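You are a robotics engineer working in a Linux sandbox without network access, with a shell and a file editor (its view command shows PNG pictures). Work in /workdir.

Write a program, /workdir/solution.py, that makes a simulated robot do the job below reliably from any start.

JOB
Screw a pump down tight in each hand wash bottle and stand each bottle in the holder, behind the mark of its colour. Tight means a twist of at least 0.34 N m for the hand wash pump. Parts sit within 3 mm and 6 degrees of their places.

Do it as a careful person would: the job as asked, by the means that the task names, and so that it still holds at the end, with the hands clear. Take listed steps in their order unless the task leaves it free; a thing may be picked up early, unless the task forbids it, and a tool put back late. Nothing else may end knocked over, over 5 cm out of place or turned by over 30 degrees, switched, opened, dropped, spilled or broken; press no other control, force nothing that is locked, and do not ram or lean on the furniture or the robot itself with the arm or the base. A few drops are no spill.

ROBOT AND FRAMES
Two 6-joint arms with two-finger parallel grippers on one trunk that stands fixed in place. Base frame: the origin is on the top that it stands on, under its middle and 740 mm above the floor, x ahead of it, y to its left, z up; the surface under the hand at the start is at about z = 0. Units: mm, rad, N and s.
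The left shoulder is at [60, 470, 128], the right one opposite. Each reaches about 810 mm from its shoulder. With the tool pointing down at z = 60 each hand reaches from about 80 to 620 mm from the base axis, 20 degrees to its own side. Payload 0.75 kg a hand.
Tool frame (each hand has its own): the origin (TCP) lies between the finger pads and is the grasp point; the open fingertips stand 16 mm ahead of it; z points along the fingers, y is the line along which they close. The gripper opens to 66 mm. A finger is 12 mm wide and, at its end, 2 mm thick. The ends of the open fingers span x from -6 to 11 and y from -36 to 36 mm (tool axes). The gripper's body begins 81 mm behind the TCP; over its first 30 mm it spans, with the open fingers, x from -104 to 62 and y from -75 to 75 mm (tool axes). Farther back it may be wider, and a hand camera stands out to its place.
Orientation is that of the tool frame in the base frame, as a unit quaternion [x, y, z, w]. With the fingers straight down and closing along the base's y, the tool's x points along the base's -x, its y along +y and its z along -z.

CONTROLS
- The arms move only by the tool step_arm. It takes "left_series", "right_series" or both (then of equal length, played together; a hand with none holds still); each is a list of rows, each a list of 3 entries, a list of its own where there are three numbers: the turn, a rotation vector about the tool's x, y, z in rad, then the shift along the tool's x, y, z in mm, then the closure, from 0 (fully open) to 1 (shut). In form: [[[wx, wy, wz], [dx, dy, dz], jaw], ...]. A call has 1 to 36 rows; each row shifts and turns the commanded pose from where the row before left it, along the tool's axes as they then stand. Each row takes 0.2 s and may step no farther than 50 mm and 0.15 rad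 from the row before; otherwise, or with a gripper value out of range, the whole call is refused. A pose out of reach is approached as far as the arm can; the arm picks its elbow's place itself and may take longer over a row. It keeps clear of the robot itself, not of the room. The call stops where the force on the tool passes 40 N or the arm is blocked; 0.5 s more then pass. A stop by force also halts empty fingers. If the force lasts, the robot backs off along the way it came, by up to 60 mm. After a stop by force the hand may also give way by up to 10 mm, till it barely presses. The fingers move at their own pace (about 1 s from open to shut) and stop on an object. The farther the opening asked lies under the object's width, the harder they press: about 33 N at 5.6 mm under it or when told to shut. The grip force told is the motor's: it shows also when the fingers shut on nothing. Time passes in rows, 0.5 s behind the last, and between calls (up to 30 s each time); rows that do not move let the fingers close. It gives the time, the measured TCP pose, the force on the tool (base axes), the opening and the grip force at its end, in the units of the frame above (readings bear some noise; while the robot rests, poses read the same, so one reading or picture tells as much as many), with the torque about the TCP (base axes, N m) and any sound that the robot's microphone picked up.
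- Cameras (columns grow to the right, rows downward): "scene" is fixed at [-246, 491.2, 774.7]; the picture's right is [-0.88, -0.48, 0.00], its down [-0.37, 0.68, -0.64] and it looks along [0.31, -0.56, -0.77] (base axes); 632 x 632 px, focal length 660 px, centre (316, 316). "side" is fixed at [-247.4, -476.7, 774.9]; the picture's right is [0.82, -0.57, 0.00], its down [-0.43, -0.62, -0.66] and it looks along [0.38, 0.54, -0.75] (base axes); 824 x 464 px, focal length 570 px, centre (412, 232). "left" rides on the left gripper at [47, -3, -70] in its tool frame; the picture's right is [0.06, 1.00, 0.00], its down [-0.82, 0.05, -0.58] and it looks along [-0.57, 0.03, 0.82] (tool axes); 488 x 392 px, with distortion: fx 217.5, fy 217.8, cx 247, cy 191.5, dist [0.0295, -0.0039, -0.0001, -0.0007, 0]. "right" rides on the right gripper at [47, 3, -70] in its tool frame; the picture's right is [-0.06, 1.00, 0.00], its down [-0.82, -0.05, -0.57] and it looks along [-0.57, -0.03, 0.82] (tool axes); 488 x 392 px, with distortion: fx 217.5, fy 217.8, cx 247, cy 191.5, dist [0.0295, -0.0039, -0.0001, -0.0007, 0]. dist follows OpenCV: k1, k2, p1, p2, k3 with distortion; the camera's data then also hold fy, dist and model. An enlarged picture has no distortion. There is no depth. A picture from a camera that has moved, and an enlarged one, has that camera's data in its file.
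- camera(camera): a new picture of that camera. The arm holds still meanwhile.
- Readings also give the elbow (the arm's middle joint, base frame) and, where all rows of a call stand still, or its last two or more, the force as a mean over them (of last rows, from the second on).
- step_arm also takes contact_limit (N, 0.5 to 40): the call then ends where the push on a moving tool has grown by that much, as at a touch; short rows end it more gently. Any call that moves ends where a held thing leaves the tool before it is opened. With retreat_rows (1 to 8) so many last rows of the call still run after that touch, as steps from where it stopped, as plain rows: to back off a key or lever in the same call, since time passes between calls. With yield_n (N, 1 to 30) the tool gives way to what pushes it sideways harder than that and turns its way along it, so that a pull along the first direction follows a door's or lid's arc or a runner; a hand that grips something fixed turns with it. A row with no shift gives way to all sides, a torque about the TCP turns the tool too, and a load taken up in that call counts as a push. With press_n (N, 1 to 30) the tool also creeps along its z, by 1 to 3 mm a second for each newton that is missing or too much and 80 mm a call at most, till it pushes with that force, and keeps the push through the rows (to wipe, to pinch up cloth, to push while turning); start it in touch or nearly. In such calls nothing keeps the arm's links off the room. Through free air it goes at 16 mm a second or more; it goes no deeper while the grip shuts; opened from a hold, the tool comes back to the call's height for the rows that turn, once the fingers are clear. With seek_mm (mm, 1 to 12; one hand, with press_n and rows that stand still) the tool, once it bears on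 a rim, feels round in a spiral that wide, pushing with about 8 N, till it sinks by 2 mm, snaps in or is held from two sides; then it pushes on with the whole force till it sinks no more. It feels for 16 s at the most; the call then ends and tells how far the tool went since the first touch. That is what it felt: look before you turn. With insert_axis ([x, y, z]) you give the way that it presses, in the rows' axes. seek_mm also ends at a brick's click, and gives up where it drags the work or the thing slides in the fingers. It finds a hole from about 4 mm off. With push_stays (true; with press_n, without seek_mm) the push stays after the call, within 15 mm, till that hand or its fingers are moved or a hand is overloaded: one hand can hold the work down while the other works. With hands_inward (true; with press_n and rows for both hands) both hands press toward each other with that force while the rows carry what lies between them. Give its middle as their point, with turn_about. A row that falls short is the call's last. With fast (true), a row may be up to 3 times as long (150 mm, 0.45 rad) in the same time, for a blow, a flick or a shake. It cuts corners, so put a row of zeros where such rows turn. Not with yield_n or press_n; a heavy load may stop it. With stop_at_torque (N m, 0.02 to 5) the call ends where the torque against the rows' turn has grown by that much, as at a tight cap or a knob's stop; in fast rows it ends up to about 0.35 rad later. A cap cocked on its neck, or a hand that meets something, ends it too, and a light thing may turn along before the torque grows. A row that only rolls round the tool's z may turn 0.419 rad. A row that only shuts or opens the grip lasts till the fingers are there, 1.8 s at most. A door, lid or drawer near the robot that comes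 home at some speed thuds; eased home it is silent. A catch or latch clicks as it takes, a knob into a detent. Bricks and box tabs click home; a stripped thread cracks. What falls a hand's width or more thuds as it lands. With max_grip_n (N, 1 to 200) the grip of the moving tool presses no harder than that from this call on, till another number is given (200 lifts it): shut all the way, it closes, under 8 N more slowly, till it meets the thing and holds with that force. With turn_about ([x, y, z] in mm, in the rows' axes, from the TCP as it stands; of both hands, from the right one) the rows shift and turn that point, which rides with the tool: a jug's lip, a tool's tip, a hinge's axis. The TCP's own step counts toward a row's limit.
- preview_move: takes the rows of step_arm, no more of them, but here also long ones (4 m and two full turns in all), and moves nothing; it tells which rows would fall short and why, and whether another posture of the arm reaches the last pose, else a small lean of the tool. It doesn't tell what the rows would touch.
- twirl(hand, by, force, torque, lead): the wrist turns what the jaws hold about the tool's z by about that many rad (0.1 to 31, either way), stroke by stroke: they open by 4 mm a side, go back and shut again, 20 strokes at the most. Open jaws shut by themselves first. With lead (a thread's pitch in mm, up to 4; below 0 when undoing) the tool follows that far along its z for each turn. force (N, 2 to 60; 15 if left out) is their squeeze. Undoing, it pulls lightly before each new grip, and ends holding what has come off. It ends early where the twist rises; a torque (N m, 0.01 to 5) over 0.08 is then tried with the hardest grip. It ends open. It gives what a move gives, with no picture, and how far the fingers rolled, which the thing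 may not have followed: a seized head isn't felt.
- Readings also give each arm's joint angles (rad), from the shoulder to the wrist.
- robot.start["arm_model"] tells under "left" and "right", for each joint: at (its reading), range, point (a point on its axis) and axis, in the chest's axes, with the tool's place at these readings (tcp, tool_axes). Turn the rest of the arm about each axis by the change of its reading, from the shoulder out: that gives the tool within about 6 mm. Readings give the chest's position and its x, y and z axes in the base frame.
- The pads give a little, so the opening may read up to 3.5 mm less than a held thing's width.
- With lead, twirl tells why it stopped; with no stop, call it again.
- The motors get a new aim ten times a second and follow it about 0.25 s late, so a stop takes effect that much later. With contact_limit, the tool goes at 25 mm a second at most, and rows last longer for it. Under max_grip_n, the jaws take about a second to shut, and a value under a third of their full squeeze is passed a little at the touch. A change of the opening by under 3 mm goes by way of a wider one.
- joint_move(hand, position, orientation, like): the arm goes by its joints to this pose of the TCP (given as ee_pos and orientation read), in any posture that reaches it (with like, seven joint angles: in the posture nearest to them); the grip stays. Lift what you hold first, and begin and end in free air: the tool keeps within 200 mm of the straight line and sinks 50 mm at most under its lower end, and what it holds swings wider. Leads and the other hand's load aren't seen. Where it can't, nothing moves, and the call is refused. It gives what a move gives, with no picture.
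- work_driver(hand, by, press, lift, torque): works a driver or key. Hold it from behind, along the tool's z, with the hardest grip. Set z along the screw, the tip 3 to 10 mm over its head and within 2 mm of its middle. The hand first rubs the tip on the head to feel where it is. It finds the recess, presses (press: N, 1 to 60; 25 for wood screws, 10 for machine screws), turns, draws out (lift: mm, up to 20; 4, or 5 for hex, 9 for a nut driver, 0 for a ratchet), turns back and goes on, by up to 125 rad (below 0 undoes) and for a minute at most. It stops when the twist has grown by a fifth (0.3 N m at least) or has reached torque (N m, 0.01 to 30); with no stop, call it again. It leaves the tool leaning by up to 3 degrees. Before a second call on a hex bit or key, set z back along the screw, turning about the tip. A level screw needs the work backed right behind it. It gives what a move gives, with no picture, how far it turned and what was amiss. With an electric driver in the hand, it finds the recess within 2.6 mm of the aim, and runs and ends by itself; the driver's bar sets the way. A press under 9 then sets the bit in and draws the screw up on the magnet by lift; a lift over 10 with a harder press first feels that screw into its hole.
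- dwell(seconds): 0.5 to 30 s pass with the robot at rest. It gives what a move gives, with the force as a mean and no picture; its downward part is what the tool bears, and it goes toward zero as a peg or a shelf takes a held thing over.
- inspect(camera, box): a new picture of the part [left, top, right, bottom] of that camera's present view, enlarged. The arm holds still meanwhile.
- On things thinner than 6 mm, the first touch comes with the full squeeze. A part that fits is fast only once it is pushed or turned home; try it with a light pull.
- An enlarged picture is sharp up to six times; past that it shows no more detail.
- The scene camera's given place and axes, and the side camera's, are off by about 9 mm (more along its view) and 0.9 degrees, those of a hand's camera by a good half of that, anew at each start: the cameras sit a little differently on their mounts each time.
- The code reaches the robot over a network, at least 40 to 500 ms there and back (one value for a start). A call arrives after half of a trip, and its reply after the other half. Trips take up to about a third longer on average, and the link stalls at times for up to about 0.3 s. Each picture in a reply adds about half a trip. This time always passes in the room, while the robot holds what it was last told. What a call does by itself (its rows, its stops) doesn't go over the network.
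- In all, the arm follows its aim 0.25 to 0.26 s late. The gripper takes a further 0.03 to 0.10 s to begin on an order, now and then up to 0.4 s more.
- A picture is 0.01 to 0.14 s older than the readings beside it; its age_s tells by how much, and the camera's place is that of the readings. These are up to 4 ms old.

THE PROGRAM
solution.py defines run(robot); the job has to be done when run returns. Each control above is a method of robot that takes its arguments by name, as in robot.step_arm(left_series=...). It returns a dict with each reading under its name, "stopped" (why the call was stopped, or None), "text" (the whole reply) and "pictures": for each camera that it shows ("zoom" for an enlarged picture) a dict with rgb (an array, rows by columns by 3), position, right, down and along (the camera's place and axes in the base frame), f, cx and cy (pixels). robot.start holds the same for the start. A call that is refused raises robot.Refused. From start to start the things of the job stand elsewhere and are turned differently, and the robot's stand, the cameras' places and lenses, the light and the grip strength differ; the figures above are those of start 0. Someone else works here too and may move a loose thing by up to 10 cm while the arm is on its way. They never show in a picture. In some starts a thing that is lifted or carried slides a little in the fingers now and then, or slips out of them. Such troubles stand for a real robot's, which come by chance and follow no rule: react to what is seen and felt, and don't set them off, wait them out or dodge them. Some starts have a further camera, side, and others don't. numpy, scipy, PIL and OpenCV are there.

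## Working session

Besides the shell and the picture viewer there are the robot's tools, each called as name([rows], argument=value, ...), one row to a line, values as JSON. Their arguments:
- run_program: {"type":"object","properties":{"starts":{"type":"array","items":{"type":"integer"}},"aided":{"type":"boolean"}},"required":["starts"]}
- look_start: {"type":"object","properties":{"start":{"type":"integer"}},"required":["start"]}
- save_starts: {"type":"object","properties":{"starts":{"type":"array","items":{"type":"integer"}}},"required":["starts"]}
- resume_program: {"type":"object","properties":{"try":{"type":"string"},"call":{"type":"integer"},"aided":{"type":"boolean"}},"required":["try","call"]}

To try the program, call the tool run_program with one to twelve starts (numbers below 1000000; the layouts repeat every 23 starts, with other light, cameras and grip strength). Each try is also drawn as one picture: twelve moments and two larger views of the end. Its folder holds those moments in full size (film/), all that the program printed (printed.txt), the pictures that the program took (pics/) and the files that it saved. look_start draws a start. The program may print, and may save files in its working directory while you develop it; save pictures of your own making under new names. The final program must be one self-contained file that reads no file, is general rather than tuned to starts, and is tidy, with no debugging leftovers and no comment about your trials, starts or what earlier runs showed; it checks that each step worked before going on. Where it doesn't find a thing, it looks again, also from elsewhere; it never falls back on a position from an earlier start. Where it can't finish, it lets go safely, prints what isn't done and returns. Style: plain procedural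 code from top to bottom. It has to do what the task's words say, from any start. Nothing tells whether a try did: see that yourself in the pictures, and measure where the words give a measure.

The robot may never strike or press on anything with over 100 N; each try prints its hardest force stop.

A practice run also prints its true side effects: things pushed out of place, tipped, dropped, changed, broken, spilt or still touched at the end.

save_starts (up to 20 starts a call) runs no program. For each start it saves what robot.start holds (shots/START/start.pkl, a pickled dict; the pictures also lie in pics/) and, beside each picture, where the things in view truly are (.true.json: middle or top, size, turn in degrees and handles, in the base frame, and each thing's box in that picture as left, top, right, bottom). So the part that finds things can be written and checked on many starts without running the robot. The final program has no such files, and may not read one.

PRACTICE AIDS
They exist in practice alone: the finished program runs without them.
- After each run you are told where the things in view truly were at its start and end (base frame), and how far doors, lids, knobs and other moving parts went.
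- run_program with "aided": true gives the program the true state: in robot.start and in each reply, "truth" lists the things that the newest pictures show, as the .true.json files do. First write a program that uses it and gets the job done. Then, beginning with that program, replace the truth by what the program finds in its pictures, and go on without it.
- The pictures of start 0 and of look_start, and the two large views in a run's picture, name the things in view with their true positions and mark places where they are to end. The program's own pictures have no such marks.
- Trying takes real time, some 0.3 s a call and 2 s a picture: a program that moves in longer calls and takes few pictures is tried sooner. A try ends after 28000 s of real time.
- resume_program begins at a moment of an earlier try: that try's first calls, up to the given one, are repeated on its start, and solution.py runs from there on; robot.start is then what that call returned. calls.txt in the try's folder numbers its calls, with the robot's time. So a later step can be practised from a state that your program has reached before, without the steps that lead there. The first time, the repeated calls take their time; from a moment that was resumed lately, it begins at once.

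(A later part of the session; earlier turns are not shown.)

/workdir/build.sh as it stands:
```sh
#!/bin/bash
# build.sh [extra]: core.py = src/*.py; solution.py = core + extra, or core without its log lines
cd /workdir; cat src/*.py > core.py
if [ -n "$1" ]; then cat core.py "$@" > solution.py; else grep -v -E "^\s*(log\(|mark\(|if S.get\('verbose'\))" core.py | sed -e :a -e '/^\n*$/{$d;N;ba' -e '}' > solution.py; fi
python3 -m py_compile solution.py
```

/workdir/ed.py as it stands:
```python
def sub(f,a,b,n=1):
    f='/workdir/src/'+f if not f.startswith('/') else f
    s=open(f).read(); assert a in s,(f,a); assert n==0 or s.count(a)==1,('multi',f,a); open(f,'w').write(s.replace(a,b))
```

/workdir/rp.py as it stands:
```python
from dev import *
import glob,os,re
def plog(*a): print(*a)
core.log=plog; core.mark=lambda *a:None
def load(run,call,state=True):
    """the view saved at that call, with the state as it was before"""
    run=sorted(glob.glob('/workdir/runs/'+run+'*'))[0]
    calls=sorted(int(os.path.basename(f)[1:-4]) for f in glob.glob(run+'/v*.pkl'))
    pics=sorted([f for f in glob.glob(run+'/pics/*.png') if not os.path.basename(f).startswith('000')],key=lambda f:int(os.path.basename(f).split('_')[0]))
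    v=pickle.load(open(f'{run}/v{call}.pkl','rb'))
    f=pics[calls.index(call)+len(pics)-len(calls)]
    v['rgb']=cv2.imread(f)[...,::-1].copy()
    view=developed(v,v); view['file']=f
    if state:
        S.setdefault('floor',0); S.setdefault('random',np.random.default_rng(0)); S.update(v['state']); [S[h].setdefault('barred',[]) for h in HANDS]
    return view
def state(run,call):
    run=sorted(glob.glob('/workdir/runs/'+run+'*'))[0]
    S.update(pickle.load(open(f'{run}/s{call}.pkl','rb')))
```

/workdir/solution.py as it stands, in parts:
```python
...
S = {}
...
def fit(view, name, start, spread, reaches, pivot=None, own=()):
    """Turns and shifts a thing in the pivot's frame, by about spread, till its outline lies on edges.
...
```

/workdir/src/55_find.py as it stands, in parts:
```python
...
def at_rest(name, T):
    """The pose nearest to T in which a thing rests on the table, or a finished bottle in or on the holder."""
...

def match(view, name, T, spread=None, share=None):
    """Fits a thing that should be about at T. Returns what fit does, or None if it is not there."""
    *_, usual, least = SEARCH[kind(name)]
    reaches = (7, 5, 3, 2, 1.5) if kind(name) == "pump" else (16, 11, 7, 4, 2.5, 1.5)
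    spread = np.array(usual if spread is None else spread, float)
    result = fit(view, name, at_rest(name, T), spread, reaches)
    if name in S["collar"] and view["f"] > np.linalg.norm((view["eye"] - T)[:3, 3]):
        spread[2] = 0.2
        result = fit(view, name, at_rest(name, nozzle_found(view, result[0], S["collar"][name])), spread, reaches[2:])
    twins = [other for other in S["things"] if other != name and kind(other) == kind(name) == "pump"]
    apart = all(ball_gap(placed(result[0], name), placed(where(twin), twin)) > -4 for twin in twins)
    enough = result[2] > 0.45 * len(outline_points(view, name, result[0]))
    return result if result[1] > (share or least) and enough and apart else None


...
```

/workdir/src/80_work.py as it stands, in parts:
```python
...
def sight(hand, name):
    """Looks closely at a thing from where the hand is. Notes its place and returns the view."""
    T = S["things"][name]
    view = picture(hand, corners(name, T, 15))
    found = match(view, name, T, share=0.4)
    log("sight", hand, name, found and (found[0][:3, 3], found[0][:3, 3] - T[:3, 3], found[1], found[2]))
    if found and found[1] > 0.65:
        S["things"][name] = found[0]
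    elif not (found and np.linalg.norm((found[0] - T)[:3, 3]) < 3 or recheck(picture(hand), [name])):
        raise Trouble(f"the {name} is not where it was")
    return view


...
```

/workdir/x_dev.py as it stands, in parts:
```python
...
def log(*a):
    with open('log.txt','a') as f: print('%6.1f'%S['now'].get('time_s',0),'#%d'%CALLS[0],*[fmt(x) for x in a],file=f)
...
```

View /workdir/v/m.png

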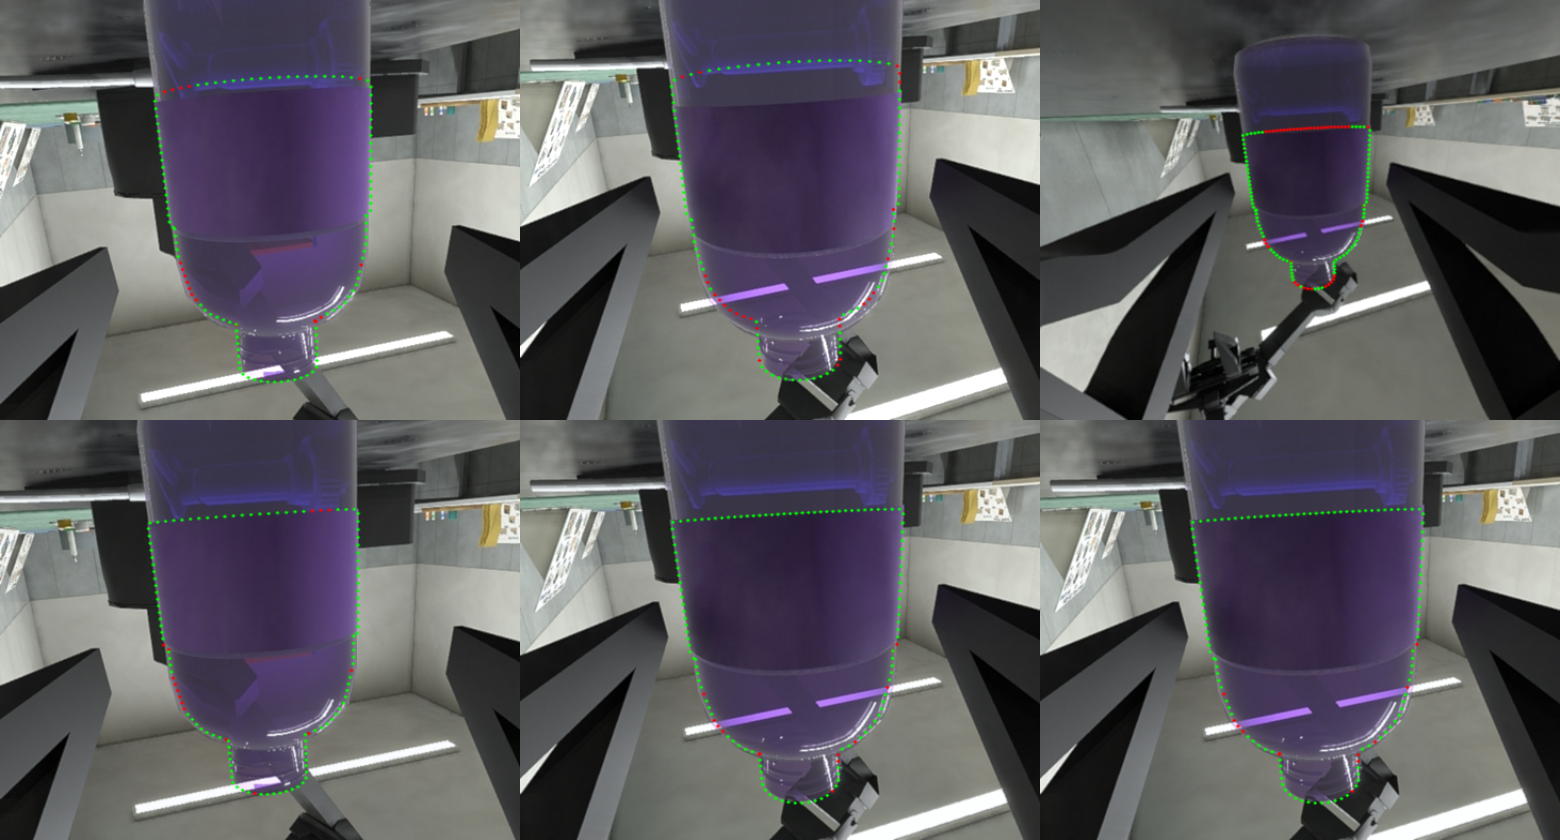

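```bash
cd /workdir && grep -n "^def match" -A18 src/55_find.py && cat > t.py <<'E'
from ed import sub
sub('55_find.py','def match(view, name, T, spread=None, share=None):','def match(view, name, T, spread=None, share=None, widest=16):')
sub('55_find.py','''    spread = np.array(usual if spread is None else spread, float)
    result = fit(view, name, at_rest(name, T), spread, reaches)
''','''    spread = np.array(usual if spread is None else spread, float)
    result = fit(view, name, at_rest(name, T), spread, [reach for reach in reaches if reach <= widest])
''')
sub('80_work.py','''    found = match(view, name, T, share=0.4)
''','''    found = max((match(view, name, T, share=0.4, widest=widest) for widest in (16, 4)),
                key=lambda result: result[1] if result else 0)
''')
E
python3 t.py && ./build.sh x_dev.py && cp final_1.py solution.py
cat > a6.py <<'E'
from rp import *
import re
core.log=lambda *a:None
n=0
for f in sorted(glob.glob(f'/workdir/runs/{sys.argv[1]}_*/log.txt')):
    run=f.split('/')[-2]
    for l in open(f):
        if ' sight ' in l and ('None' in l or float(l.split()[-2])<0.93):
            w=l.split(); call=int(w[1][1:]); name=w[4]+' '+w[5]
            try: v=load(run+'/',call)
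            except Exception as e: print('skip',run,call,e); continue
            T=S['things'][name]; a,b=(match(v,name,T,share=0.4,widest=x) for x in (16,4)); n+=1
            sa,sb=(r[1] if r else 0 for r in (a,b))
            if sb>sa+0.01 or sa<0.7: print(run,call,name,'%.2f %.2f'%(sa,sb),a and (a[0]-T)[:3,3],b and (b[0]-T)[:3,3],flush=True)
print(n)
E
export OPENBLAS_NUM_THREADS=1; (timeout 500 python3 a6.py 028 > p1.out 2>&1 & timeout 500 python3 a6.py 031 > p2.out 2>&1; wait); cat p1.out p2.out | cut -c1-200
```

```text
123:def match(view, name, T, spread=None, share=None):
124-    """Fits a thing that should be about at T. Returns what fit does, or None if it is not there."""
125-    *_, usual, least = SEARCH[kind(name)]
126-    reaches = (7, 5, 3, 2, 1.5) if kind(name) == "pump" else (16, 11, 7, 4, 2.5, 1.5)
127-    spread = np.array(usual if spread is None else spread, float)
128-    result = fit(view, name, at_rest(name, T), spread, reaches)
129-    if name in S["collar"] and view["f"] > np.linalg.norm((view["eye"] - T)[:3, 3]):
130-        spread[2] = 0.2
131-        result = fit(view, name, at_rest(name, nozzle_found(view, result[0], S["collar"][name])), spread, reaches[2:])
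132-    twins = [other for other in S["things"] if other != name and kind(other) == kind(name) == "pump"]
133-    apart = all(ball_gap(placed(result[0], name), placed(where(twin), twin)) > -4 for twin in twins)
134-    enough = result[2] > 0.45 * len(outline_points(view, name, result[0]))
135-    return result if result[1] > (share or least) and enough and apart else None
136-
137-
138-def find(view, name, near=(200.0, 0.0), radius=700.0, spread=None):
139-    """Looks for a thing on the table in one view. Returns what fit does, or None."""
140-    best = None
141-    for T in rough_finds(view, name, np.array(near[:2]), radius):
skip 028_start1 106 [Errno 20] Not a directory: '/workdir/runs/028_start1/calls.txt/v106.pkl'
skip 028_start1 152 [Errno 20] Not a directory: '/workdir/runs/028_start1/calls.txt/v152.pkl'
skip 028_start1 173 [Errno 20] Not a directory: '/workdir/runs/028_start1/calls.txt/v173.pkl'
skip 028_start1 192 [Errno 20] Not a directory: '/workdir/runs/028_start1/calls.txt/v192.pkl'
skip 028_start1 211 [Errno 20] Not a directory: '/workdir/runs/028_start1/calls.txt/v211.pkl'
skip 028_start1 212 [Errno 20] Not a directory: '/workdir/runs/028_start1/calls.txt/v212.pkl'
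skip 028_start1 238 [Errno 20] Not a directory: '/workdir/runs/028_start1/calls.txt/v238.pkl'
skip 028_start1 255 [Errno 20] Not a directory: '/workdir/runs/028_start1/calls.txt/v255.pkl'
skip 028_start1 267 [Errno 20] Not a directory: '/workdir/runs/028_start1/calls.txt/v267.pkl'
skip 028_start1 281 [Errno 20] Not a directory: '/workdir/runs/028_start1/calls.txt/v281.pkl'
skip 028_start1 296 [Errno 20] Not a directory: '/workdir/runs/028_start1/calls.txt/v296.pkl'
skip 028_start1 312 [Errno 20] Not a directory: '/workdir/runs/028_start1/calls.txt/v312.pkl'
skip 028_start1 328 [Errno 20] Not a directory: '/workdir/runs/028_start1/calls.txt/v328.pkl'
skip 028_start1 341 [Errno 20] Not a directory: '/workdir/runs/028_start1/calls.txt/v341.pkl'
skip 028_start1 357 [Errno 20] Not a directory: '/workdir/runs/028_start1/calls.txt/v357.pkl'
skip 028_start1 370 [Errno 20] Not a directory: '/workdir/runs/028_start1/calls.txt/v370.pkl'
skip 028_start1 381 [Errno 20] Not a directory: '/workdir/runs/028_start1/calls.txt/v381.pkl'
skip 028_start1 442 [Errno 20] Not a directory: '/workdir/runs/028_start1/calls.txt/v442.pkl'
skip 028_start1 444 [Errno 20] Not a directory: '/workdir/runs/028_start1/calls.txt/v444.pkl'
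skip 028_start1 556 [Errno 20] Not a directory: '/workdir/runs/028_start1/calls.txt/v556.pkl'
skip 028_start1 557 [Errno 20] Not a directory: '/workdir/runs/028_start1/calls.txt/v557.pkl'
skip 028_start1 576 [Errno 20] Not a directory: '/workdir/runs/028_start1/calls.txt/v576.pkl'
skip 028_start1 597 [Errno 20] Not a directory: '/workdir/runs/028_start1/calls.txt/v597.pkl'
skip 028_start1 614 [Errno 20] Not a directory: '/workdir/runs/028_start1/calls.txt/v614.pkl'
skip 028_start1 635 [Errno 20] Not a directory: '/workdir/runs/028_start1/calls.txt/v635.pkl'
skip 028_start1 647 [Errno 20] Not a directory: '/workdir/runs/028_start1/calls.txt/v647.pkl'
skip 028_start1 649 [Errno 20] Not a directory: '/workdir/runs/028_start1/calls.txt/v649.pkl'
skip 028_start1 672 [Errno 20] Not a directory: '/workdir/runs/028_start1/calls.txt/v672.pkl'
skip 028_start1 693 [Errno 20] Not a directory: '/workdir/runs/028_start1/calls.txt/v693.pkl'
skip 028_start1 713 [Errno 20] Not a directory: '/workdir/runs/028_start1/calls.txt/v713.pkl'
skip 028_start1 731 [Errno 20] Not a directory: '/workdir/runs/028_start1/calls.txt/v731.pkl'
skip 028_start1 745 [Errno 20] Not a directory: '/workdir/runs/028_start1/calls.txt/v745.pkl'
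skip 028_start1 746 [Errno 20] Not a directory: '/workdir/runs/028_start1/calls.txt/v746.pkl'
skip 028_start1 768 [Errno 20] Not a directory: '/workdir/runs/028_start1/calls.txt/v768.pkl'
skip 028_start1 786 [Errno 20] Not a directory: '/workdir/runs/028_start1/calls.txt/v786.pkl'
skip 028_start1 805 [Errno 20] Not a directory: '/workdir/runs/028_start1/calls.txt/v805.pkl'
skip 028_start1 835 [Errno 20] Not a directory: '/workdir/runs/028_start1/calls.txt/v835.pkl'
skip 028_start1 837 [Errno 20] Not a directory: '/workdir/runs/028_start1/calls.txt/v837.pkl'
skip 028_start1 856 [Errno 20] Not a directory: '/workdir/runs/028_start1/calls.txt/v856.pkl'
skip 028_start1 917 [Errno 20] Not a directory: '/workdir/runs/028_start1/calls.txt/v917.pkl'
skip 028_start1 919 [Errno 20] Not a directory: '/workdir/runs/028_start1/calls.txt/v919.pkl'
skip 028_start1 929 [Errno 20] Not a directory: '/workdir/runs/028_start1/calls.txt/v929.pkl'
skip 028_start1 931 [Errno 20] Not a directory: '/workdir/runs/028_start1/calls.txt/v931.pkl'
skip 028_start1 956 [Errno 20] Not a directory: '/workdir/runs/028_start1/calls.txt/v956.pkl'
skip 028_start1 976 [Errno 20] Not a directory: '/workdir/runs/028_start1/calls.txt/v976.pkl'
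skip 028_start1 990 [Errno 20] Not a directory: '/workdir/runs/028_start1/calls.txt/v990.pkl'
skip 028_start1 993 [Errno 20] Not a directory: '/workdir/runs/028_start1/calls.txt/v993.pkl'
skip 028_start1 1004 [Errno 20] Not a directory: '/workdir/runs/028_start1/calls.txt/v1004.pkl'
skip 028_start1 1055 [Errno 20] Not a directory: '/workdir/runs/028_start1/calls.txt/v1055.pkl'
skip 028_start1 1069 [Errno 20] Not a directory: '/workdir/runs/028_start1/calls.txt/v1069.pkl'
skip 028_start1 1072 [Errno 20] Not a directory: '/workdir/runs/028_start1/calls.txt/v1072.pkl'
skip 028_start1 1097 [Errno 20] Not a directory: '/workdir/runs/028_start1/calls.txt/v1097.pkl'
skip 028_start1 1131 [Errno 20] Not a directory: '/workdir/runs/028_start1/calls.txt/v1131.pkl'
skip 028_start15 72 [Errno 20] Not a directory: '/workdir/runs/028_start15/calls.txt/v72.pkl'
skip 028_start15 98 [Errno 20] Not a directory: '/workdir/runs/028_start15/calls.txt/v98.pkl'
skip 028_start15 101 [Errno 20] Not a directory: '/workdir/runs/028_start15/calls.txt/v101.pkl'
skip 028_start15 150 [Errno 20] Not a directory: '/workdir/runs/028_start15/calls.txt/v150.pkl'
skip 028_start15 177 [Errno 20] Not a directory: '/workdir/runs/028_start15/calls.txt/v177.pkl'
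skip 028_start15 198 [Errno 20] Not a directory: '/workdir/runs/028_start15/calls.txt/v198.pkl'
skip 028_start15 210 [Errno 20] Not a directory: '/workdir/runs/028_start15/calls.txt/v210.pkl'
skip 028_start15 257 [Errno 20] Not a directory: '/workdir/runs/028_start15/calls.txt/v257.pkl'
skip 028_start15 319 [Errno 20] Not a directory: '/workdir/runs/028_start15/calls.txt/v319.pkl'
skip 028_start15 362 [Errno 20] Not a directory: '/workdir/runs/028_start15/calls.txt/v362.pkl'
skip 028_start15 374 [Errno 20] Not a directory: '/workdir/runs/028_start15/calls.txt/v374.pkl'
skip 028_start15 378 [Errno 20] Not a directory: '/workdir/runs/028_start15/calls.txt/v378.pkl'
skip 028_start15 412 [Errno 20] Not a directory: '/workdir/runs/028_start15/calls.txt/v412.pkl'
skip 028_start15 446 [Errno 20] Not a directory: '/workdir/runs/028_start15/calls.txt/v446.pkl'
skip 028_start16 189 [Errno 20] Not a directory: '/workdir/runs/028_start16/calls.txt/v189.pkl'
skip 028_start16 210 [Errno 20] Not a directory: '/workdir/runs/028_start16/calls.txt/v210.pkl'
skip 028_start16 264 [Errno 20] Not a directory: '/workdir/runs/028_start16/calls.txt/v264.pkl'
skip 028_start16 267 [Errno 20] Not a directory: '/workdir/runs/028_start16/calls.txt/v267.pkl'
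skip 028_start16 384 [Errno 20] Not a directory: '/workdir/runs/028_start16/calls.txt/v384.pkl'
skip 028_start16 414 [Errno 20] Not a directory: '/workdir/runs/028_start16/calls.txt/v414.pkl'
skip 028_start16 451 [Errno 20] Not a directory: '/workdir/runs/028_start16/calls.txt/v451.pkl'
skip 028_start17 69 [Errno 20] Not a directory: '/workdir/runs/028_start17/calls.txt/v69.pkl'
skip 028_start17 71 [Errno 20] Not a directory: '/workdir/runs/028_start17/calls.txt/v71.pkl'
skip 028_start17 141 [Errno 20] Not a directory: '/workdir/runs/028_start17/calls.txt/v141.pkl'
skip 028_start17 160 [Errno 20] Not a directory: '/workdir/runs/028_start17/calls.txt/v160.pkl'
skip 028_start17 256 [Errno 20] Not a directory: '/workdir/runs/028_start17/calls.txt/v256.pkl'
skip 028_start17 308 [Errno 20] Not a directory: '/workdir/runs/028_start17/calls.txt/v308.pkl'
skip 028_start17 335 [Errno 20] Not a directory: '/workdir/runs/028_start17/calls.txt/v335.pkl'
skip 028_start17 354 [Errno 20] Not a directory: '/workdir/runs/028_start17/calls.txt/v354.pkl'
skip 028_start17 368 [Errno 20] Not a directory: '/workdir/runs/028_start17/calls.txt/v368.pkl'
skip 028_start17 380 [Errno 20] Not a directory: '/workdir/runs/028_start17/calls.txt/v380.pkl'
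skip 028_start17 382 [Errno 20] Not a directory: '/workdir/runs/028_start17/calls.txt/v382.pkl'
skip 028_start17 410 [Errno 20] Not a directory: '/workdir/runs/028_start17/calls.txt/v410.pkl'
skip 028_start17 416 [Errno 20] Not a directory: '/workdir/runs/028_start17/calls.txt/v416.pkl'
skip 028_start17 418 [Errno 20] Not a directory: '/workdir/runs/028_start17/calls.txt/v418.pkl'
skip 028_start17 446 [Errno 20] Not a directory: '/workdir/runs/028_start17/calls.txt/v446.pkl'
skip 028_start18 100 [Errno 20] Not a directory: '/workdir/runs/028_start18/calls.txt/v100.pkl'
skip 028_start18 142 [Errno 20] Not a directory: '/workdir/runs/028_start18/calls.txt/v142.pkl'
skip 028_start18 169 [Errno 20] Not a directory: '/workdir/runs/028_start18/calls.txt/v169.pkl'
skip 028_start18 239 [Errno 20] Not a directory: '/workdir/runs/028_start18/calls.txt/v239.pkl'
skip 028_start18 270 [Errno 20] Not a directory: '/workdir/runs/028_start18/calls.txt/v270.pkl'
skip 028_start18 275 [Errno 20] Not a directory: '/workdir/runs/028_start18/calls.txt/v275.pkl'
skip 028_start18 417 [Errno 20] Not a directory: '/workdir/runs/028_start18/calls.txt/v417.pkl'
skip 028_start18 419 [Errno 20] Not a directory: '/workdir/runs/028_start18/calls.txt/v419.pkl'
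skip 028_start18 449 [Errno 20] Not a directory: '/workdir/runs/028_start18/calls.txt/v449.pkl'
skip 028_start18 457 [Errno 20] Not a directory: '/workdir/runs/028_start18/calls.txt/v457.pkl'
skip 028_start18 484 [Errno 20] Not a directory: '/workdir/runs/028_start18/calls.txt/v484.pkl'
skip 028_start21 128 [Errno 20] Not a directory: '/workdir/runs/028_start21/calls.txt/v128.pkl'
skip 028_start21 311 [Errno 20] Not a directory: '/workdir/runs/028_start21/calls.txt/v311.pkl'
skip 028_start21 338 [Errno 20] Not a directory: '/workdir/runs/028_start21/calls.txt/v338.pkl'
skip 028_start21 341 [Errno 20] Not a directory: '/workdir/runs/028_start21/calls.txt/v341.pkl'
skip 028_start21 384 [Errno 20] Not a directory: '/workdir/runs/028_start21/calls.txt/v384.pkl'
skip 028_start21 408 [Errno 20] Not a directory: '/workdir/runs/028_start21/calls.txt/v408.pkl'
skip 028_start21 489 [Errno 20] Not a directory: '/workdir/runs/028_start21/calls.txt/v489.pkl'
skip 028_start21 523 [Errno 20] Not a directory: '/workdir/runs/028_start21/calls.txt/v523.pkl'
skip 028_start3 129 [Errno 20] Not a directory: '/workdir/runs/028_start3/calls.txt/v129.pkl'
skip 028_start3 133 [Errno 20] Not a directory: '/workdir/runs/028_start3/calls.txt/v133.pkl'
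skip 028_start3 174 [Errno 20] Not a directory: '/workdir/runs/028_start3/calls.txt/v174.pkl'
skip 028_start3 199 [Errno 20] Not a directory: '/workdir/runs/028_start3/calls.txt/v199.pkl'
skip 028_start3 303 [Errno 20] Not a directory: '/workdir/runs/028_start3/calls.txt/v303.pkl'
skip 028_start3 415 [Errno 20] Not a directory: '/workdir/runs/028_start3/calls.txt/v415.pkl'
skip 028_start3 428 [Errno 20] Not a directory: '/workdir/runs/028_start3/calls.txt/v428.pkl'
skip 028_start3 459 [Errno 20] Not a directory: '/workdir/runs/028_start3/calls.txt/v459.pkl'
skip 028_start3 469 [Errno 20] Not a directory: '/workdir/runs/028_start3/calls.txt/v469.pkl'
skip 028_start3 471 [Errno 20] Not a directory: '/workdir/runs/028_start3/calls.txt/v471.pkl'
skip 028_start3 492 [Errno 20] Not a directory: '/workdir/runs/028_start3/calls.txt/v492.pkl'
skip 028_start6 69 [Errno 20] Not a directory: '/workdir/runs/028_start6/calls.txt/v69.pkl'
skip 028_start6 71 [Errno 20] Not a directory: '/workdir/runs/028_start6/calls.txt/v71.pkl'
skip 028_start6 89 [Errno 20] Not a directory: '/workdir/runs/028_start6/calls.txt/v89.pkl'
skip 028_start6 113 [Errno 20] Not a directory: '/workdir/runs/028_start6/calls.txt/v113.pkl'
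skip 028_start6 123 [Errno 20] Not a directory: '/workdir/runs/028_start6/calls.txt/v123.pkl'
skip 028_start6 167 [Errno 20] Not a directory: '/workdir/runs/028_start6/calls.txt/v167.pkl'
skip 028_start6 184 [Errno 20] Not a directory: '/workdir/runs/028_start6/calls.txt/v184.pkl'
skip 028_start6 202 [Errno 20] Not a directory: '/workdir/runs/028_start6/calls.txt/v202.pkl'
skip 028_start6 226 [Errno 20] Not a directory: '/workdir/runs/028_start6/calls.txt/v226.pkl'
skip 028_start6 236 [Errno 20] Not a directory: '/workdir/runs/028_start6/calls.txt/v236.pkl'
skip 028_start6 277 [Errno 20] Not a directory: '/workdir/runs/028_start6/calls.txt/v277.pkl'
skip 028_start6 280 [Errno 20] Not a directory: '/workdir/runs/028_start6/calls.txt/v280.pkl'
skip 028_start6 400 [Errno 20] Not a directory: '/workdir/runs/028_start6/calls.txt/v400.pkl'
skip 028_start6 402 [Errno 20] Not a directory: '/workdir/runs/028_start6/calls.txt/v402.pkl'
skip 028_start6 440 [Errno 20] Not a directory: '/workdir/runs/028_start6/calls.txt/v440.pkl'
skip 028_start6 476 [Errno 20] Not a directory: '/workdir/runs/028_start6/calls.txt/v476.pkl'
skip 028_start8 188 [Errno 20] Not a directory: '/workdir/runs/028_start8/calls.txt/v188.pkl'
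skip 028_start8 209 [Errno 20] Not a directory: '/workdir/runs/028_start8/calls.txt/v209.pkl'
skip 028_start8 230 [Errno 20] Not a directory: '/workdir/runs/028_start8/calls.txt/v230.pkl'
skip 028_start8 255 [Errno 20] Not a directory: '/workdir/runs/028_start8/calls.txt/v255.pkl'
skip 028_start8 368 [Errno 20] Not a directory: '/workdir/runs/028_start8/calls.txt/v368.pkl'
skip 028_start8 370 [Errno 20] Not a directory: '/workdir/runs/028_start8/calls.txt/v370.pkl'
skip 028_start8 443 [Errno 20] Not a directory: '/workdir/runs/028_start8/calls.txt/v443.pkl'
skip 028_start8 471 [Errno 20] Not a directory: '/workdir/runs/028_start8/calls.txt/v471.pkl'
skip 028_start8 491 [Errno 20] Not a directory: '/workdir/runs/028_start8/calls.txt/v491.pkl'
skip 028_start8 540 [Errno 20] Not a directory: '/workdir/runs/028_start8/calls.txt/v540.pkl'
skip 028_start8 544 [Errno 20] Not a directory: '/workdir/runs/028_start8/calls.txt/v544.pkl'
skip 028_start8 552 [Errno 20] Not a directory: '/workdir/runs/028_start8/calls.txt/v552.pkl'
skip 028_start8 554 [Errno 20] Not a directory: '/workdir/runs/028_start8/calls.txt/v554.pkl'
skip 028_start8 582 [Errno 20] Not a directory: '/workdir/runs/028_start8/calls.txt/v582.pkl'
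skip 028_start8 585 [Errno 20] Not a directory: '/workdir/runs/028_start8/calls.txt/v585.pkl'
skip 028_start8 611 [Errno 20] Not a directory: '/workdir/runs/028_start8/calls.txt/v611.pkl'
skip 028_start8 618 [Errno 20] Not a directory: '/workdir/runs/028_start8/calls.txt/v618.pkl'
skip 028_start8 621 [Errno 20] Not a directory: '/workdir/runs/028_start8/calls.txt/v621.pkl'
skip 028_start8 659 [Errno 20] Not a directory: '/workdir/runs/028_start8/calls.txt/v659.pkl'
0
skip 031_start101 175 [Errno 20] Not a directory: '/workdir/runs/031_start101/calls.txt/v175.pkl'
skip 031_start101 194 [Errno 20] Not a directory: '/workdir/runs/031_start101/calls.txt/v194.pkl'
skip 031_start101 213 [Errno 20] Not a directory: '/workdir/runs/031_start101/calls.txt/v213.pkl'
skip 031_start101 238 [Errno 20] Not a directory: '/workdir/runs/031_start101/calls.txt/v238.pkl'
skip 031_start101 292 [Errno 20] Not a directory: '/workdir/runs/031_start101/calls.txt/v292.pkl'
skip 031_start101 296 [Errno 20] Not a directory: '/workdir/runs/031_start101/calls.txt/v296.pkl'
skip 031_start101 361 [Errno 20] Not a directory: '/workdir/runs/031_start101/calls.txt/v361.pkl'
skip 031_start101 399 [Errno 20] Not a directory: '/workdir/runs/031_start101/calls.txt/v399.pkl'
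skip 031_start101 410 [Errno 20] Not a directory: '/workdir/runs/031_start101/calls.txt/v410.pkl'
skip 031_start101 412 [Errno 20] Not a directory: '/workdir/runs/031_start101/calls.txt/v412.pkl'
skip 031_start101 438 [Errno 20] Not a directory: '/workdir/runs/031_start101/calls.txt/v438.pkl'
skip 031_start101 445 [Errno 20] Not a directory: '/workdir/runs/031_start101/calls.txt/v445.pkl'
skip 031_start101 447 [Errno 20] Not a directory: '/workdir/runs/031_start101/calls.txt/v447.pkl'
skip 031_start101 477 [Errno 20] Not a directory: '/workdir/runs/031_start101/calls.txt/v477.pkl'
skip 031_start102 161 [Errno 20] Not a directory: '/workdir/runs/031_start102/calls.txt/v161.pkl'
skip 031_start102 186 [Errno 20] Not a directory: '/workdir/runs/031_start102/calls.txt/v186.pkl'
skip 031_start102 206 [Errno 20] Not a directory: '/workdir/runs/031_start102/calls.txt/v206.pkl'
skip 031_start102 222 [Errno 20] Not a directory: '/workdir/runs/031_start102/calls.txt/v222.pkl'
skip 031_start102 375 [Errno 20] Not a directory: '/workdir/runs/031_start102/calls.txt/v375.pkl'
skip 031_start102 426 [Errno 20] Not a directory: '/workdir/runs/031_start102/calls.txt/v426.pkl'
skip 031_start102 428 [Errno 20] Not a directory: '/workdir/runs/031_start102/calls.txt/v428.pkl'
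skip 031_start102 455 [Errno 20] Not a directory: '/workdir/runs/031_start102/calls.txt/v455.pkl'
skip 031_start103 76 [Errno 20] Not a directory: '/workdir/runs/031_start103/calls.txt/v76.pkl'
skip 031_start103 94 [Errno 20] Not a directory: '/workdir/runs/031_start103/calls.txt/v94.pkl'
skip 031_start103 116 [Errno 20] Not a directory: '/workdir/runs/031_start103/calls.txt/v116.pkl'
skip 031_start103 123 [Errno 20] Not a directory: '/workdir/runs/031_start103/calls.txt/v123.pkl'
skip 031_start103 125 [Errno 20] Not a directory: '/workdir/runs/031_start103/calls.txt/v125.pkl'
skip 031_start103 188 [Errno 20] Not a directory: '/workdir/runs/031_start103/calls.txt/v188.pkl'
skip 031_start103 207 [Errno 20] Not a directory: '/workdir/runs/031_start103/calls.txt/v207.pkl'
skip 031_start103 231 [Errno 20] Not a directory: '/workdir/runs/031_start103/calls.txt/v231.pkl'
skip 031_start103 242 [Errno 20] Not a directory: '/workdir/runs/031_start103/calls.txt/v242.pkl'
skip 031_start103 316 [Errno 20] Not a directory: '/workdir/runs/031_start103/calls.txt/v316.pkl'
skip 031_start103 319 [Errno 20] Not a directory: '/workdir/runs/031_start103/calls.txt/v319.pkl'
skip 031_start103 439 [Errno 20] Not a directory: '/workdir/runs/031_start103/calls.txt/v439.pkl'
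skip 031_start103 443 [Errno 20] Not a directory: '/workdir/runs/031_start103/calls.txt/v443.pkl'
skip 031_start103 473 [Errno 20] Not a directory: '/workdir/runs/031_start103/calls.txt/v473.pkl'
skip 031_start103 505 [Errno 20] Not a directory: '/workdir/runs/031_start103/calls.txt/v505.pkl'
skip 031_start104 73 [Errno 20] Not a directory: '/workdir/runs/031_start104/calls.txt/v73.pkl'
skip 031_start104 75 [Errno 20] Not a directory: '/workdir/runs/031_start104/calls.txt/v75.pkl'
skip 031_start104 119 [Errno 20] Not a directory: '/workdir/runs/031_start104/calls.txt/v119.pkl'
skip 031_start104 228 [Errno 20] Not a directory: '/workdir/runs/031_start104/calls.txt/v228.pkl'
skip 031_start104 230 [Errno 20] Not a directory: '/workdir/runs/031_start104/calls.txt/v230.pkl'
skip 031_start104 271 [Errno 20] Not a directory: '/workdir/runs/031_start104/calls.txt/v271.pkl'
skip 031_start104 299 [Errno 20] Not a directory: '/workdir/runs/031_start104/calls.txt/v299.pkl'
skip 031_start104 336 [Errno 20] Not a directory: '/workdir/runs/031_start104/calls.txt/v336.pkl'
skip 031_start104 383 [Errno 20] Not a directory: '/workdir/runs/031_start104/calls.txt/v383.pkl'
skip 031_start104 411 [Errno 20] Not a directory: '/workdir/runs/031_start104/calls.txt/v411.pkl'
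skip 031_start105 106 [Errno 20] Not a directory: '/workdir/runs/031_start105/calls.txt/v106.pkl'
skip 031_start105 153 [Errno 20] Not a directory: '/workdir/runs/031_start105/calls.txt/v153.pkl'
skip 031_start105 176 [Errno 20] Not a directory: '/workdir/runs/031_start105/calls.txt/v176.pkl'
skip 031_start105 227 [Errno 20] Not a directory: '/workdir/runs/031_start105/calls.txt/v227.pkl'
skip 031_start105 256 [Errno 20] Not a directory: '/workdir/runs/031_start105/calls.txt/v256.pkl'
skip 031_start105 284 [Errno 20] Not a directory: '/workdir/runs/031_start105/calls.txt/v284.pkl'
skip 031_start105 391 [Errno 20] Not a directory: '/workdir/runs/031_start105/calls.txt/v391.pkl'
skip 031_start105 404 [Errno 20] Not a directory: '/workdir/runs/031_start105/calls.txt/v404.pkl'
skip 031_start105 406 [Errno 20] Not a directory: '/workdir/runs/031_start105/calls.txt/v406.pkl'
skip 031_start105 433 [Errno 20] Not a directory: '/workdir/runs/031_start105/calls.txt/v433.pkl'
skip 031_start105 443 [Errno 20] Not a directory: '/workdir/runs/031_start105/calls.txt/v443.pkl'
skip 031_start105 469 [Errno 20] Not a directory: '/workdir/runs/031_start105/calls.txt/v469.pkl'
skip 031_start106 203 [Errno 20] Not a directory: '/workdir/runs/031_start106/calls.txt/v203.pkl'
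skip 031_start106 227 [Errno 20] Not a directory: '/workdir/runs/031_start106/calls.txt/v227.pkl'
skip 031_start106 308 [Errno 20] Not a directory: '/workdir/runs/031_start106/calls.txt/v308.pkl'
skip 031_start106 349 [Errno 20] Not a directory: '/workdir/runs/031_start106/calls.txt/v349.pkl'
skip 031_start106 371 [Errno 20] Not a directory: '/workdir/runs/031_start106/calls.txt/v371.pkl'
skip 031_start106 392 [Errno 20] Not a directory: '/workdir/runs/031_start106/calls.txt/v392.pkl'
skip 031_start106 406 [Errno 20] Not a directory: '/workdir/runs/031_start106/calls.txt/v406.pkl'
skip 031_start106 450 [Errno 20] Not a directory: '/workdir/runs/031_start106/calls.txt/v450.pkl'
skip 031_start106 455 [Errno 20] Not a directory: '/workdir/runs/031_start106/calls.txt/v455.pkl'
skip 031_start106 459 [Errno 20] Not a directory: '/workdir/runs/031_start106/calls.txt/v459.pkl'
skip 031_start106 485 [Errno 20] Not a directory: '/workdir/runs/031_start106/calls.txt/v485.pkl'
skip 031_start107 85 [Errno 20] Not a directory: '/workdir/runs/031_start107/calls.txt/v85.pkl'
skip 031_start107 110 [Errno 20] Not a directory: '/workdir/runs/031_start107/calls.txt/v110.pkl'
skip 031_start107 180 [Errno 20] Not a directory: '/workdir/runs/031_start107/calls.txt/v180.pkl'
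skip 031_start107 252 [Errno 20] Not a directory: '/workdir/runs/031_start107/calls.txt/v252.pkl'
skip 031_start107 364 [Errno 20] Not a directory: '/workdir/runs/031_start107/calls.txt/v364.pkl'
skip 031_start107 367 [Errno 20] Not a directory: '/workdir/runs/031_start107/calls.txt/v367.pkl'
skip 031_start107 393 [Errno 20] Not a directory: '/workdir/runs/031_start107/calls.txt/v393.pkl'
skip 031_start107 427 [Errno 20] Not a directory: '/workdir/runs/031_start107/calls.txt/v427.pkl'
skip 031_start108 124 [Errno 20] Not a directory: '/workdir/runs/031_start108/calls.txt/v124.pkl'
skip 031_start108 127 [Errno 20] Not a directory: '/workdir/runs/031_start108/calls.txt/v127.pkl'
skip 031_start108 168 [Errno 20] Not a directory: '/workdir/runs/031_start108/calls.txt/v168.pkl'
skip 031_start108 194 [Errno 20] Not a directory: '/workdir/runs/031_start108/calls.txt/v194.pkl'
skip 031_start108 216 [Errno 20] Not a directory: '/workdir/runs/031_start108/calls.txt/v216.pkl'
skip 031_start108 277 [Errno 20] Not a directory: '/workdir/runs/031_start108/calls.txt/v277.pkl'
skip 031_start108 280 [Errno 20] Not a directory: '/workdir/runs/031_start108/calls.txt/v280.pkl'
skip 031_start108 323 [Errno 20] Not a directory: '/workdir/runs/031_start108/calls.txt/v323.pkl'
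skip 031_start108 347 [Errno 20] Not a directory: '/workdir/runs/031_start108/calls.txt/v347.pkl'
skip 031_start108 366 [Errno 20] Not a directory: '/workdir/runs/031_start108/calls.txt/v366.pkl'
skip 031_start108 392 [Errno 20] Not a directory: '/workdir/runs/031_start108/calls.txt/v392.pkl'
skip 031_start108 394 [Errno 20] Not a directory: '/workdir/runs/031_start108/calls.txt/v394.pkl'
skip 031_start108 421 [Errno 20] Not a directory: '/workdir/runs/031_start108/calls.txt/v421.pkl'
skip 031_start108 429 [Errno 20] Not a directory: '/workdir/runs/031_start108/calls.txt/v429.pkl'
skip 031_start108 454 [Errno 20] Not a directory: '/workdir/runs/031_start108/calls.txt/v454.pkl'
skip 031_start109 76 [Errno 20] Not a directory: '/workdir/runs/031_start109/calls.txt/v76.pkl'
skip 031_start109 80 [Errno 20] Not a directory: '/workdir/runs/031_start109/calls.txt/v80.pkl'
skip 031_start109 131 [Errno 20] Not a directory: '/workdir/runs/031_start109/calls.txt/v131.pkl'
skip 031_start109 149 [Errno 20] Not a directory: '/workdir/runs/031_start109/calls.txt/v149.pkl'
skip 031_start109 170 [Errno 20] Not a directory: '/workdir/runs/031_start109/calls.txt/v170.pkl'
skip 031_start109 193 [Errno 20] Not a directory: '/workdir/runs/031_start109/calls.txt/v193.pkl'
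skip 031_start109 261 [Errno 20] Not a directory: '/workdir/runs/031_start109/calls.txt/v261.pkl'
skip 031_start109 263 [Errno 20] Not a directory: '/workdir/runs/031_start109/calls.txt/v263.pkl'
skip 031_start109 311 [Errno 20] Not a directory: '/workdir/runs/031_start109/calls.txt/v311.pkl'
skip 031_start109 335 [Errno 20] Not a directory: '/workdir/runs/031_start109/calls.txt/v335.pkl'
skip 031_start109 355 [Errno 20] Not a directory: '/workdir/runs/031_start109/calls.txt/v355.pkl'
skip 031_start109 372 [Errno 20] Not a directory: '/workdir/runs/031_start109/calls.txt/v372.pkl'
skip 031_start109 385 [Errno 20] Not a directory: '/workdir/runs/031_start109/calls.txt/v385.pkl'
skip 031_start109 387 [Errno 20] Not a directory: '/workdir/runs/031_start109/calls.txt/v387.pkl'
skip 031_start109 411 [Errno 20] Not a directory: '/workdir/runs/031_start109/calls.txt/v411.pkl'
skip 031_start109 419 [Errno 20] Not a directory: '/workdir/runs/031_start109/calls.txt/v419.pkl'
skip 031_start109 421 [Errno 20] Not a directory: '/workdir/runs/031_start109/calls.txt/v421.pkl'
skip 031_start109 448 [Errno 20] Not a directory: '/workdir/runs/031_start109/calls.txt/v448.pkl'
skip 031_start110 107 [Errno 20] Not a directory: '/workdir/runs/031_start110/calls.txt/v107.pkl'
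skip 031_start110 149 [Errno 20] Not a directory: '/workdir/runs/031_start110/calls.txt/v149.pkl'
skip 031_start110 175 [Errno 20] Not a directory: '/workdir/runs/031_start110/calls.txt/v175.pkl'
skip 031_start110 211 [Errno 20] Not a directory: '/workdir/runs/031_start110/calls.txt/v211.pkl'
skip 031_start110 228 [Errno 20] Not a directory: '/workdir/runs/031_start110/calls.txt/v228.pkl'
skip 031_start110 243 [Errno 20] Not a directory: '/workdir/runs/031_start110/calls.txt/v243.pkl'
skip 031_start110 280 [Errno 20] Not a directory: '/workdir/runs/031_start110/calls.txt/v280.pkl'
skip 031_start110 282 [Errno 20] Not a directory: '/workdir/runs/031_start110/calls.txt/v282.pkl'
skip 031_start110 386 [Errno 20] Not a directory: '/workdir/runs/031_start110/calls.txt/v386.pkl'
skip 031_start110 398 [Errno 20] Not a directory: '/workdir/runs/031_start110/calls.txt/v398.pkl'
skip 031_start110 403 [Errno 20] Not a directory: '/workdir/runs/031_start110/calls.txt/v403.pkl'
skip 031_start110 432 [Errno 20] Not a directory: '/workdir/runs/031_start110/calls.txt/v432.pkl'
skip 031_start110 439 [Errno 20] Not a directory: '/workdir/runs/031_start110/calls.txt/v439.pkl'
skip 031_start110 441 [Errno 20] Not a directory: '/workdir/runs/031_start110/calls.txt/v441.pkl'
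skip 031_start110 467 [Errno 20] Not a directory: '/workdir/runs/031_start110/calls.txt/v467.pkl'
skip 031_start111 123 [Errno 20] Not a directory: '/workdir/runs/031_start111/calls.txt/v123.pkl'
skip 031_start111 125 [Errno 20] Not a directory: '/workdir/runs/031_start111/calls.txt/v125.pkl'
skip 031_start111 171 [Errno 20] Not a directory: '/workdir/runs/031_start111/calls.txt/v171.pkl'
skip 031_start111 447 [Errno 20] Not a directory: '/workdir/runs/031_start111/calls.txt/v447.pkl'
skip 031_start111 450 [Errno 20] Not a directory: '/workdir/runs/031_start111/calls.txt/v450.pkl'
skip 031_start111 483 [Errno 20] Not a directory: '/workdir/runs/031_start111/calls.txt/v483.pkl'
skip 031_start111 515 [Errno 20] Not a directory: '/workdir/runs/031_start111/calls.txt/v515.pkl'
skip 031_start24 92 [Errno 20] Not a directory: '/workdir/runs/031_start24/calls.txt/v92.pkl'
skip 031_start24 101 [Errno 20] Not a directory: '/workdir/runs/031_start24/calls.txt/v101.pkl'
skip 031_start24 103 [Errno 20] Not a directory: '/workdir/runs/031_start24/calls.txt/v103.pkl'
skip 031_start24 164 [Errno 20] Not a directory: '/workdir/runs/031_start24/calls.txt/v164.pkl'
skip 031_start24 185 [Errno 20] Not a directory: '/workdir/runs/031_start24/calls.txt/v185.pkl'
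skip 031_start24 208 [Errno 20] Not a directory: '/workdir/runs/031_start24/calls.txt/v208.pkl'
skip 031_start24 282 [Errno 20] Not a directory: '/workdir/runs/031_start24/calls.txt/v282.pkl'
skip 031_start24 287 [Errno 20] Not a directory: '/workdir/runs/031_start24/calls.txt/v287.pkl'
skip 031_start24 330 [Errno 20] Not a directory: '/workdir/runs/031_start24/calls.txt/v330.pkl'
skip 031_start24 477 [Errno 20] Not a directory: '/workdir/runs/031_start24/calls.txt/v477.pkl'
skip 031_start24 514 [Errno 20] Not a directory: '/workdir/runs/031_start24/calls.txt/v514.pkl'
0
```

```bash
cd /workdir && sed -i "s#load(run+'/',call)#load(run,call)#; s#except Exception as e: print('skip',run,call,e); continue#except Exception as e: continue#" a6.py
export OPENBLAS_NUM_THREADS=1; (timeout 500 python3 a6.py 028 > p1.out 2>&1 & timeout 500 python3 a6.py 031 > p2.out 2>&1; wait); cat p1.out p2.out | cut -c1-160 | tail -45
```

```text
0
0
```

```bash
cd /workdir && ls runs/031_start24 | head -8; ls runs/031_start24 | wc -l; OPENBLAS_NUM_THREADS=1 python3 -c "
from rp import *
load('031_start24',92)" 2>&1 | tail -4; df -h /workdir | tail -1; du -sh runs
```

```text
calls.txt
film.png
log.txt
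printed.txt
s111.pkl
s216.pkl
s295.pkl
s398.pkl
158
  File "/workdir/rp.py", line 11, in load
    f=pics[calls.index(call)+len(pics)-len(calls)]
      ~~~~^^^^^^^^^^^^^^^^^^^^^^^^^^^^^^^^^^^^^^^^
IndexError: list index out of range
/dev/vda        252G  5.0G   77G   7% /
3.3G	runs
```

```bash
cd /workdir && ./build.sh x_dev.py && diff <(grep -v -E "^\s*(log\(|mark\(|if S.get\('verbose'\))" core.py) final_1.py
```

```text
155,159d154
< def least_slack(hand):
<     """The least slack that the arm's next move may have; it allows for an arm that rests past a limit."""
<     return min(-0.04, slack(hand, angles(hand))[0] - 0.03)
< 
< 
267,269c262,263
<         stopped = follow(hand, [q, q])
<         if stopped:
<             raise Trouble(f"the {hand} arm was stopped near where it is sent: {stopped}")
---
>         if follow(hand, [q, q]):
>             raise Trouble(f"the {hand} arm was stopped near where it is sent")
279c273
<     if slack(hand, Q).min() < least_slack(hand):
---
>     if slack(hand, Q).min() < -0.04:
450c444
<     at_ends, least = clearance(hand, joints(ends), skip, opening) - 2, least_slack(hand) - 0.01
---
>     at_ends = clearance(hand, joints(ends), skip, opening) - 2
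458c452
<         return (slack(hand, Q).min() > least and np.abs(np.diff(Q, axis=0)).max() < 0.4 and
---
>         return (slack(hand, Q).min() > -0.05 and np.abs(np.diff(Q, axis=0)).max() < 0.4 and
900c894
< def match(view, name, T, spread=None, share=None, widest=16):
---
> def match(view, name, T, spread=None, share=None):
905c899
<     result = fit(view, name, at_rest(name, T), spread, [reach for reach in reaches if reach <= widest])
---
>     result = fit(view, name, at_rest(name, T), spread, reaches)
1446,1447c1440
<     found = max((match(view, name, T, share=0.4, widest=widest) for widest in (16, 4)),
<                 key=lambda result: result[1] if result else 0)
---
>     found = match(view, name, T, share=0.4)
1526c1519
<     """Opens a hand and draws it back along its fingers, as far as the arm reaches."""
---
>     """Opens a hand and draws it back along its fingers."""
1532,1535c1525
<     Q = line(hand, tool(hand), backed(tool(hand), distance))
<     Q = Q[np.logical_and.accumulate(slack(hand, Q) > least_slack(hand))]
<     if len(Q) > 1:
<         follow(hand, paced(hand, Q, 10))
---
>     slide(hand, backed(tool(hand), distance))
```

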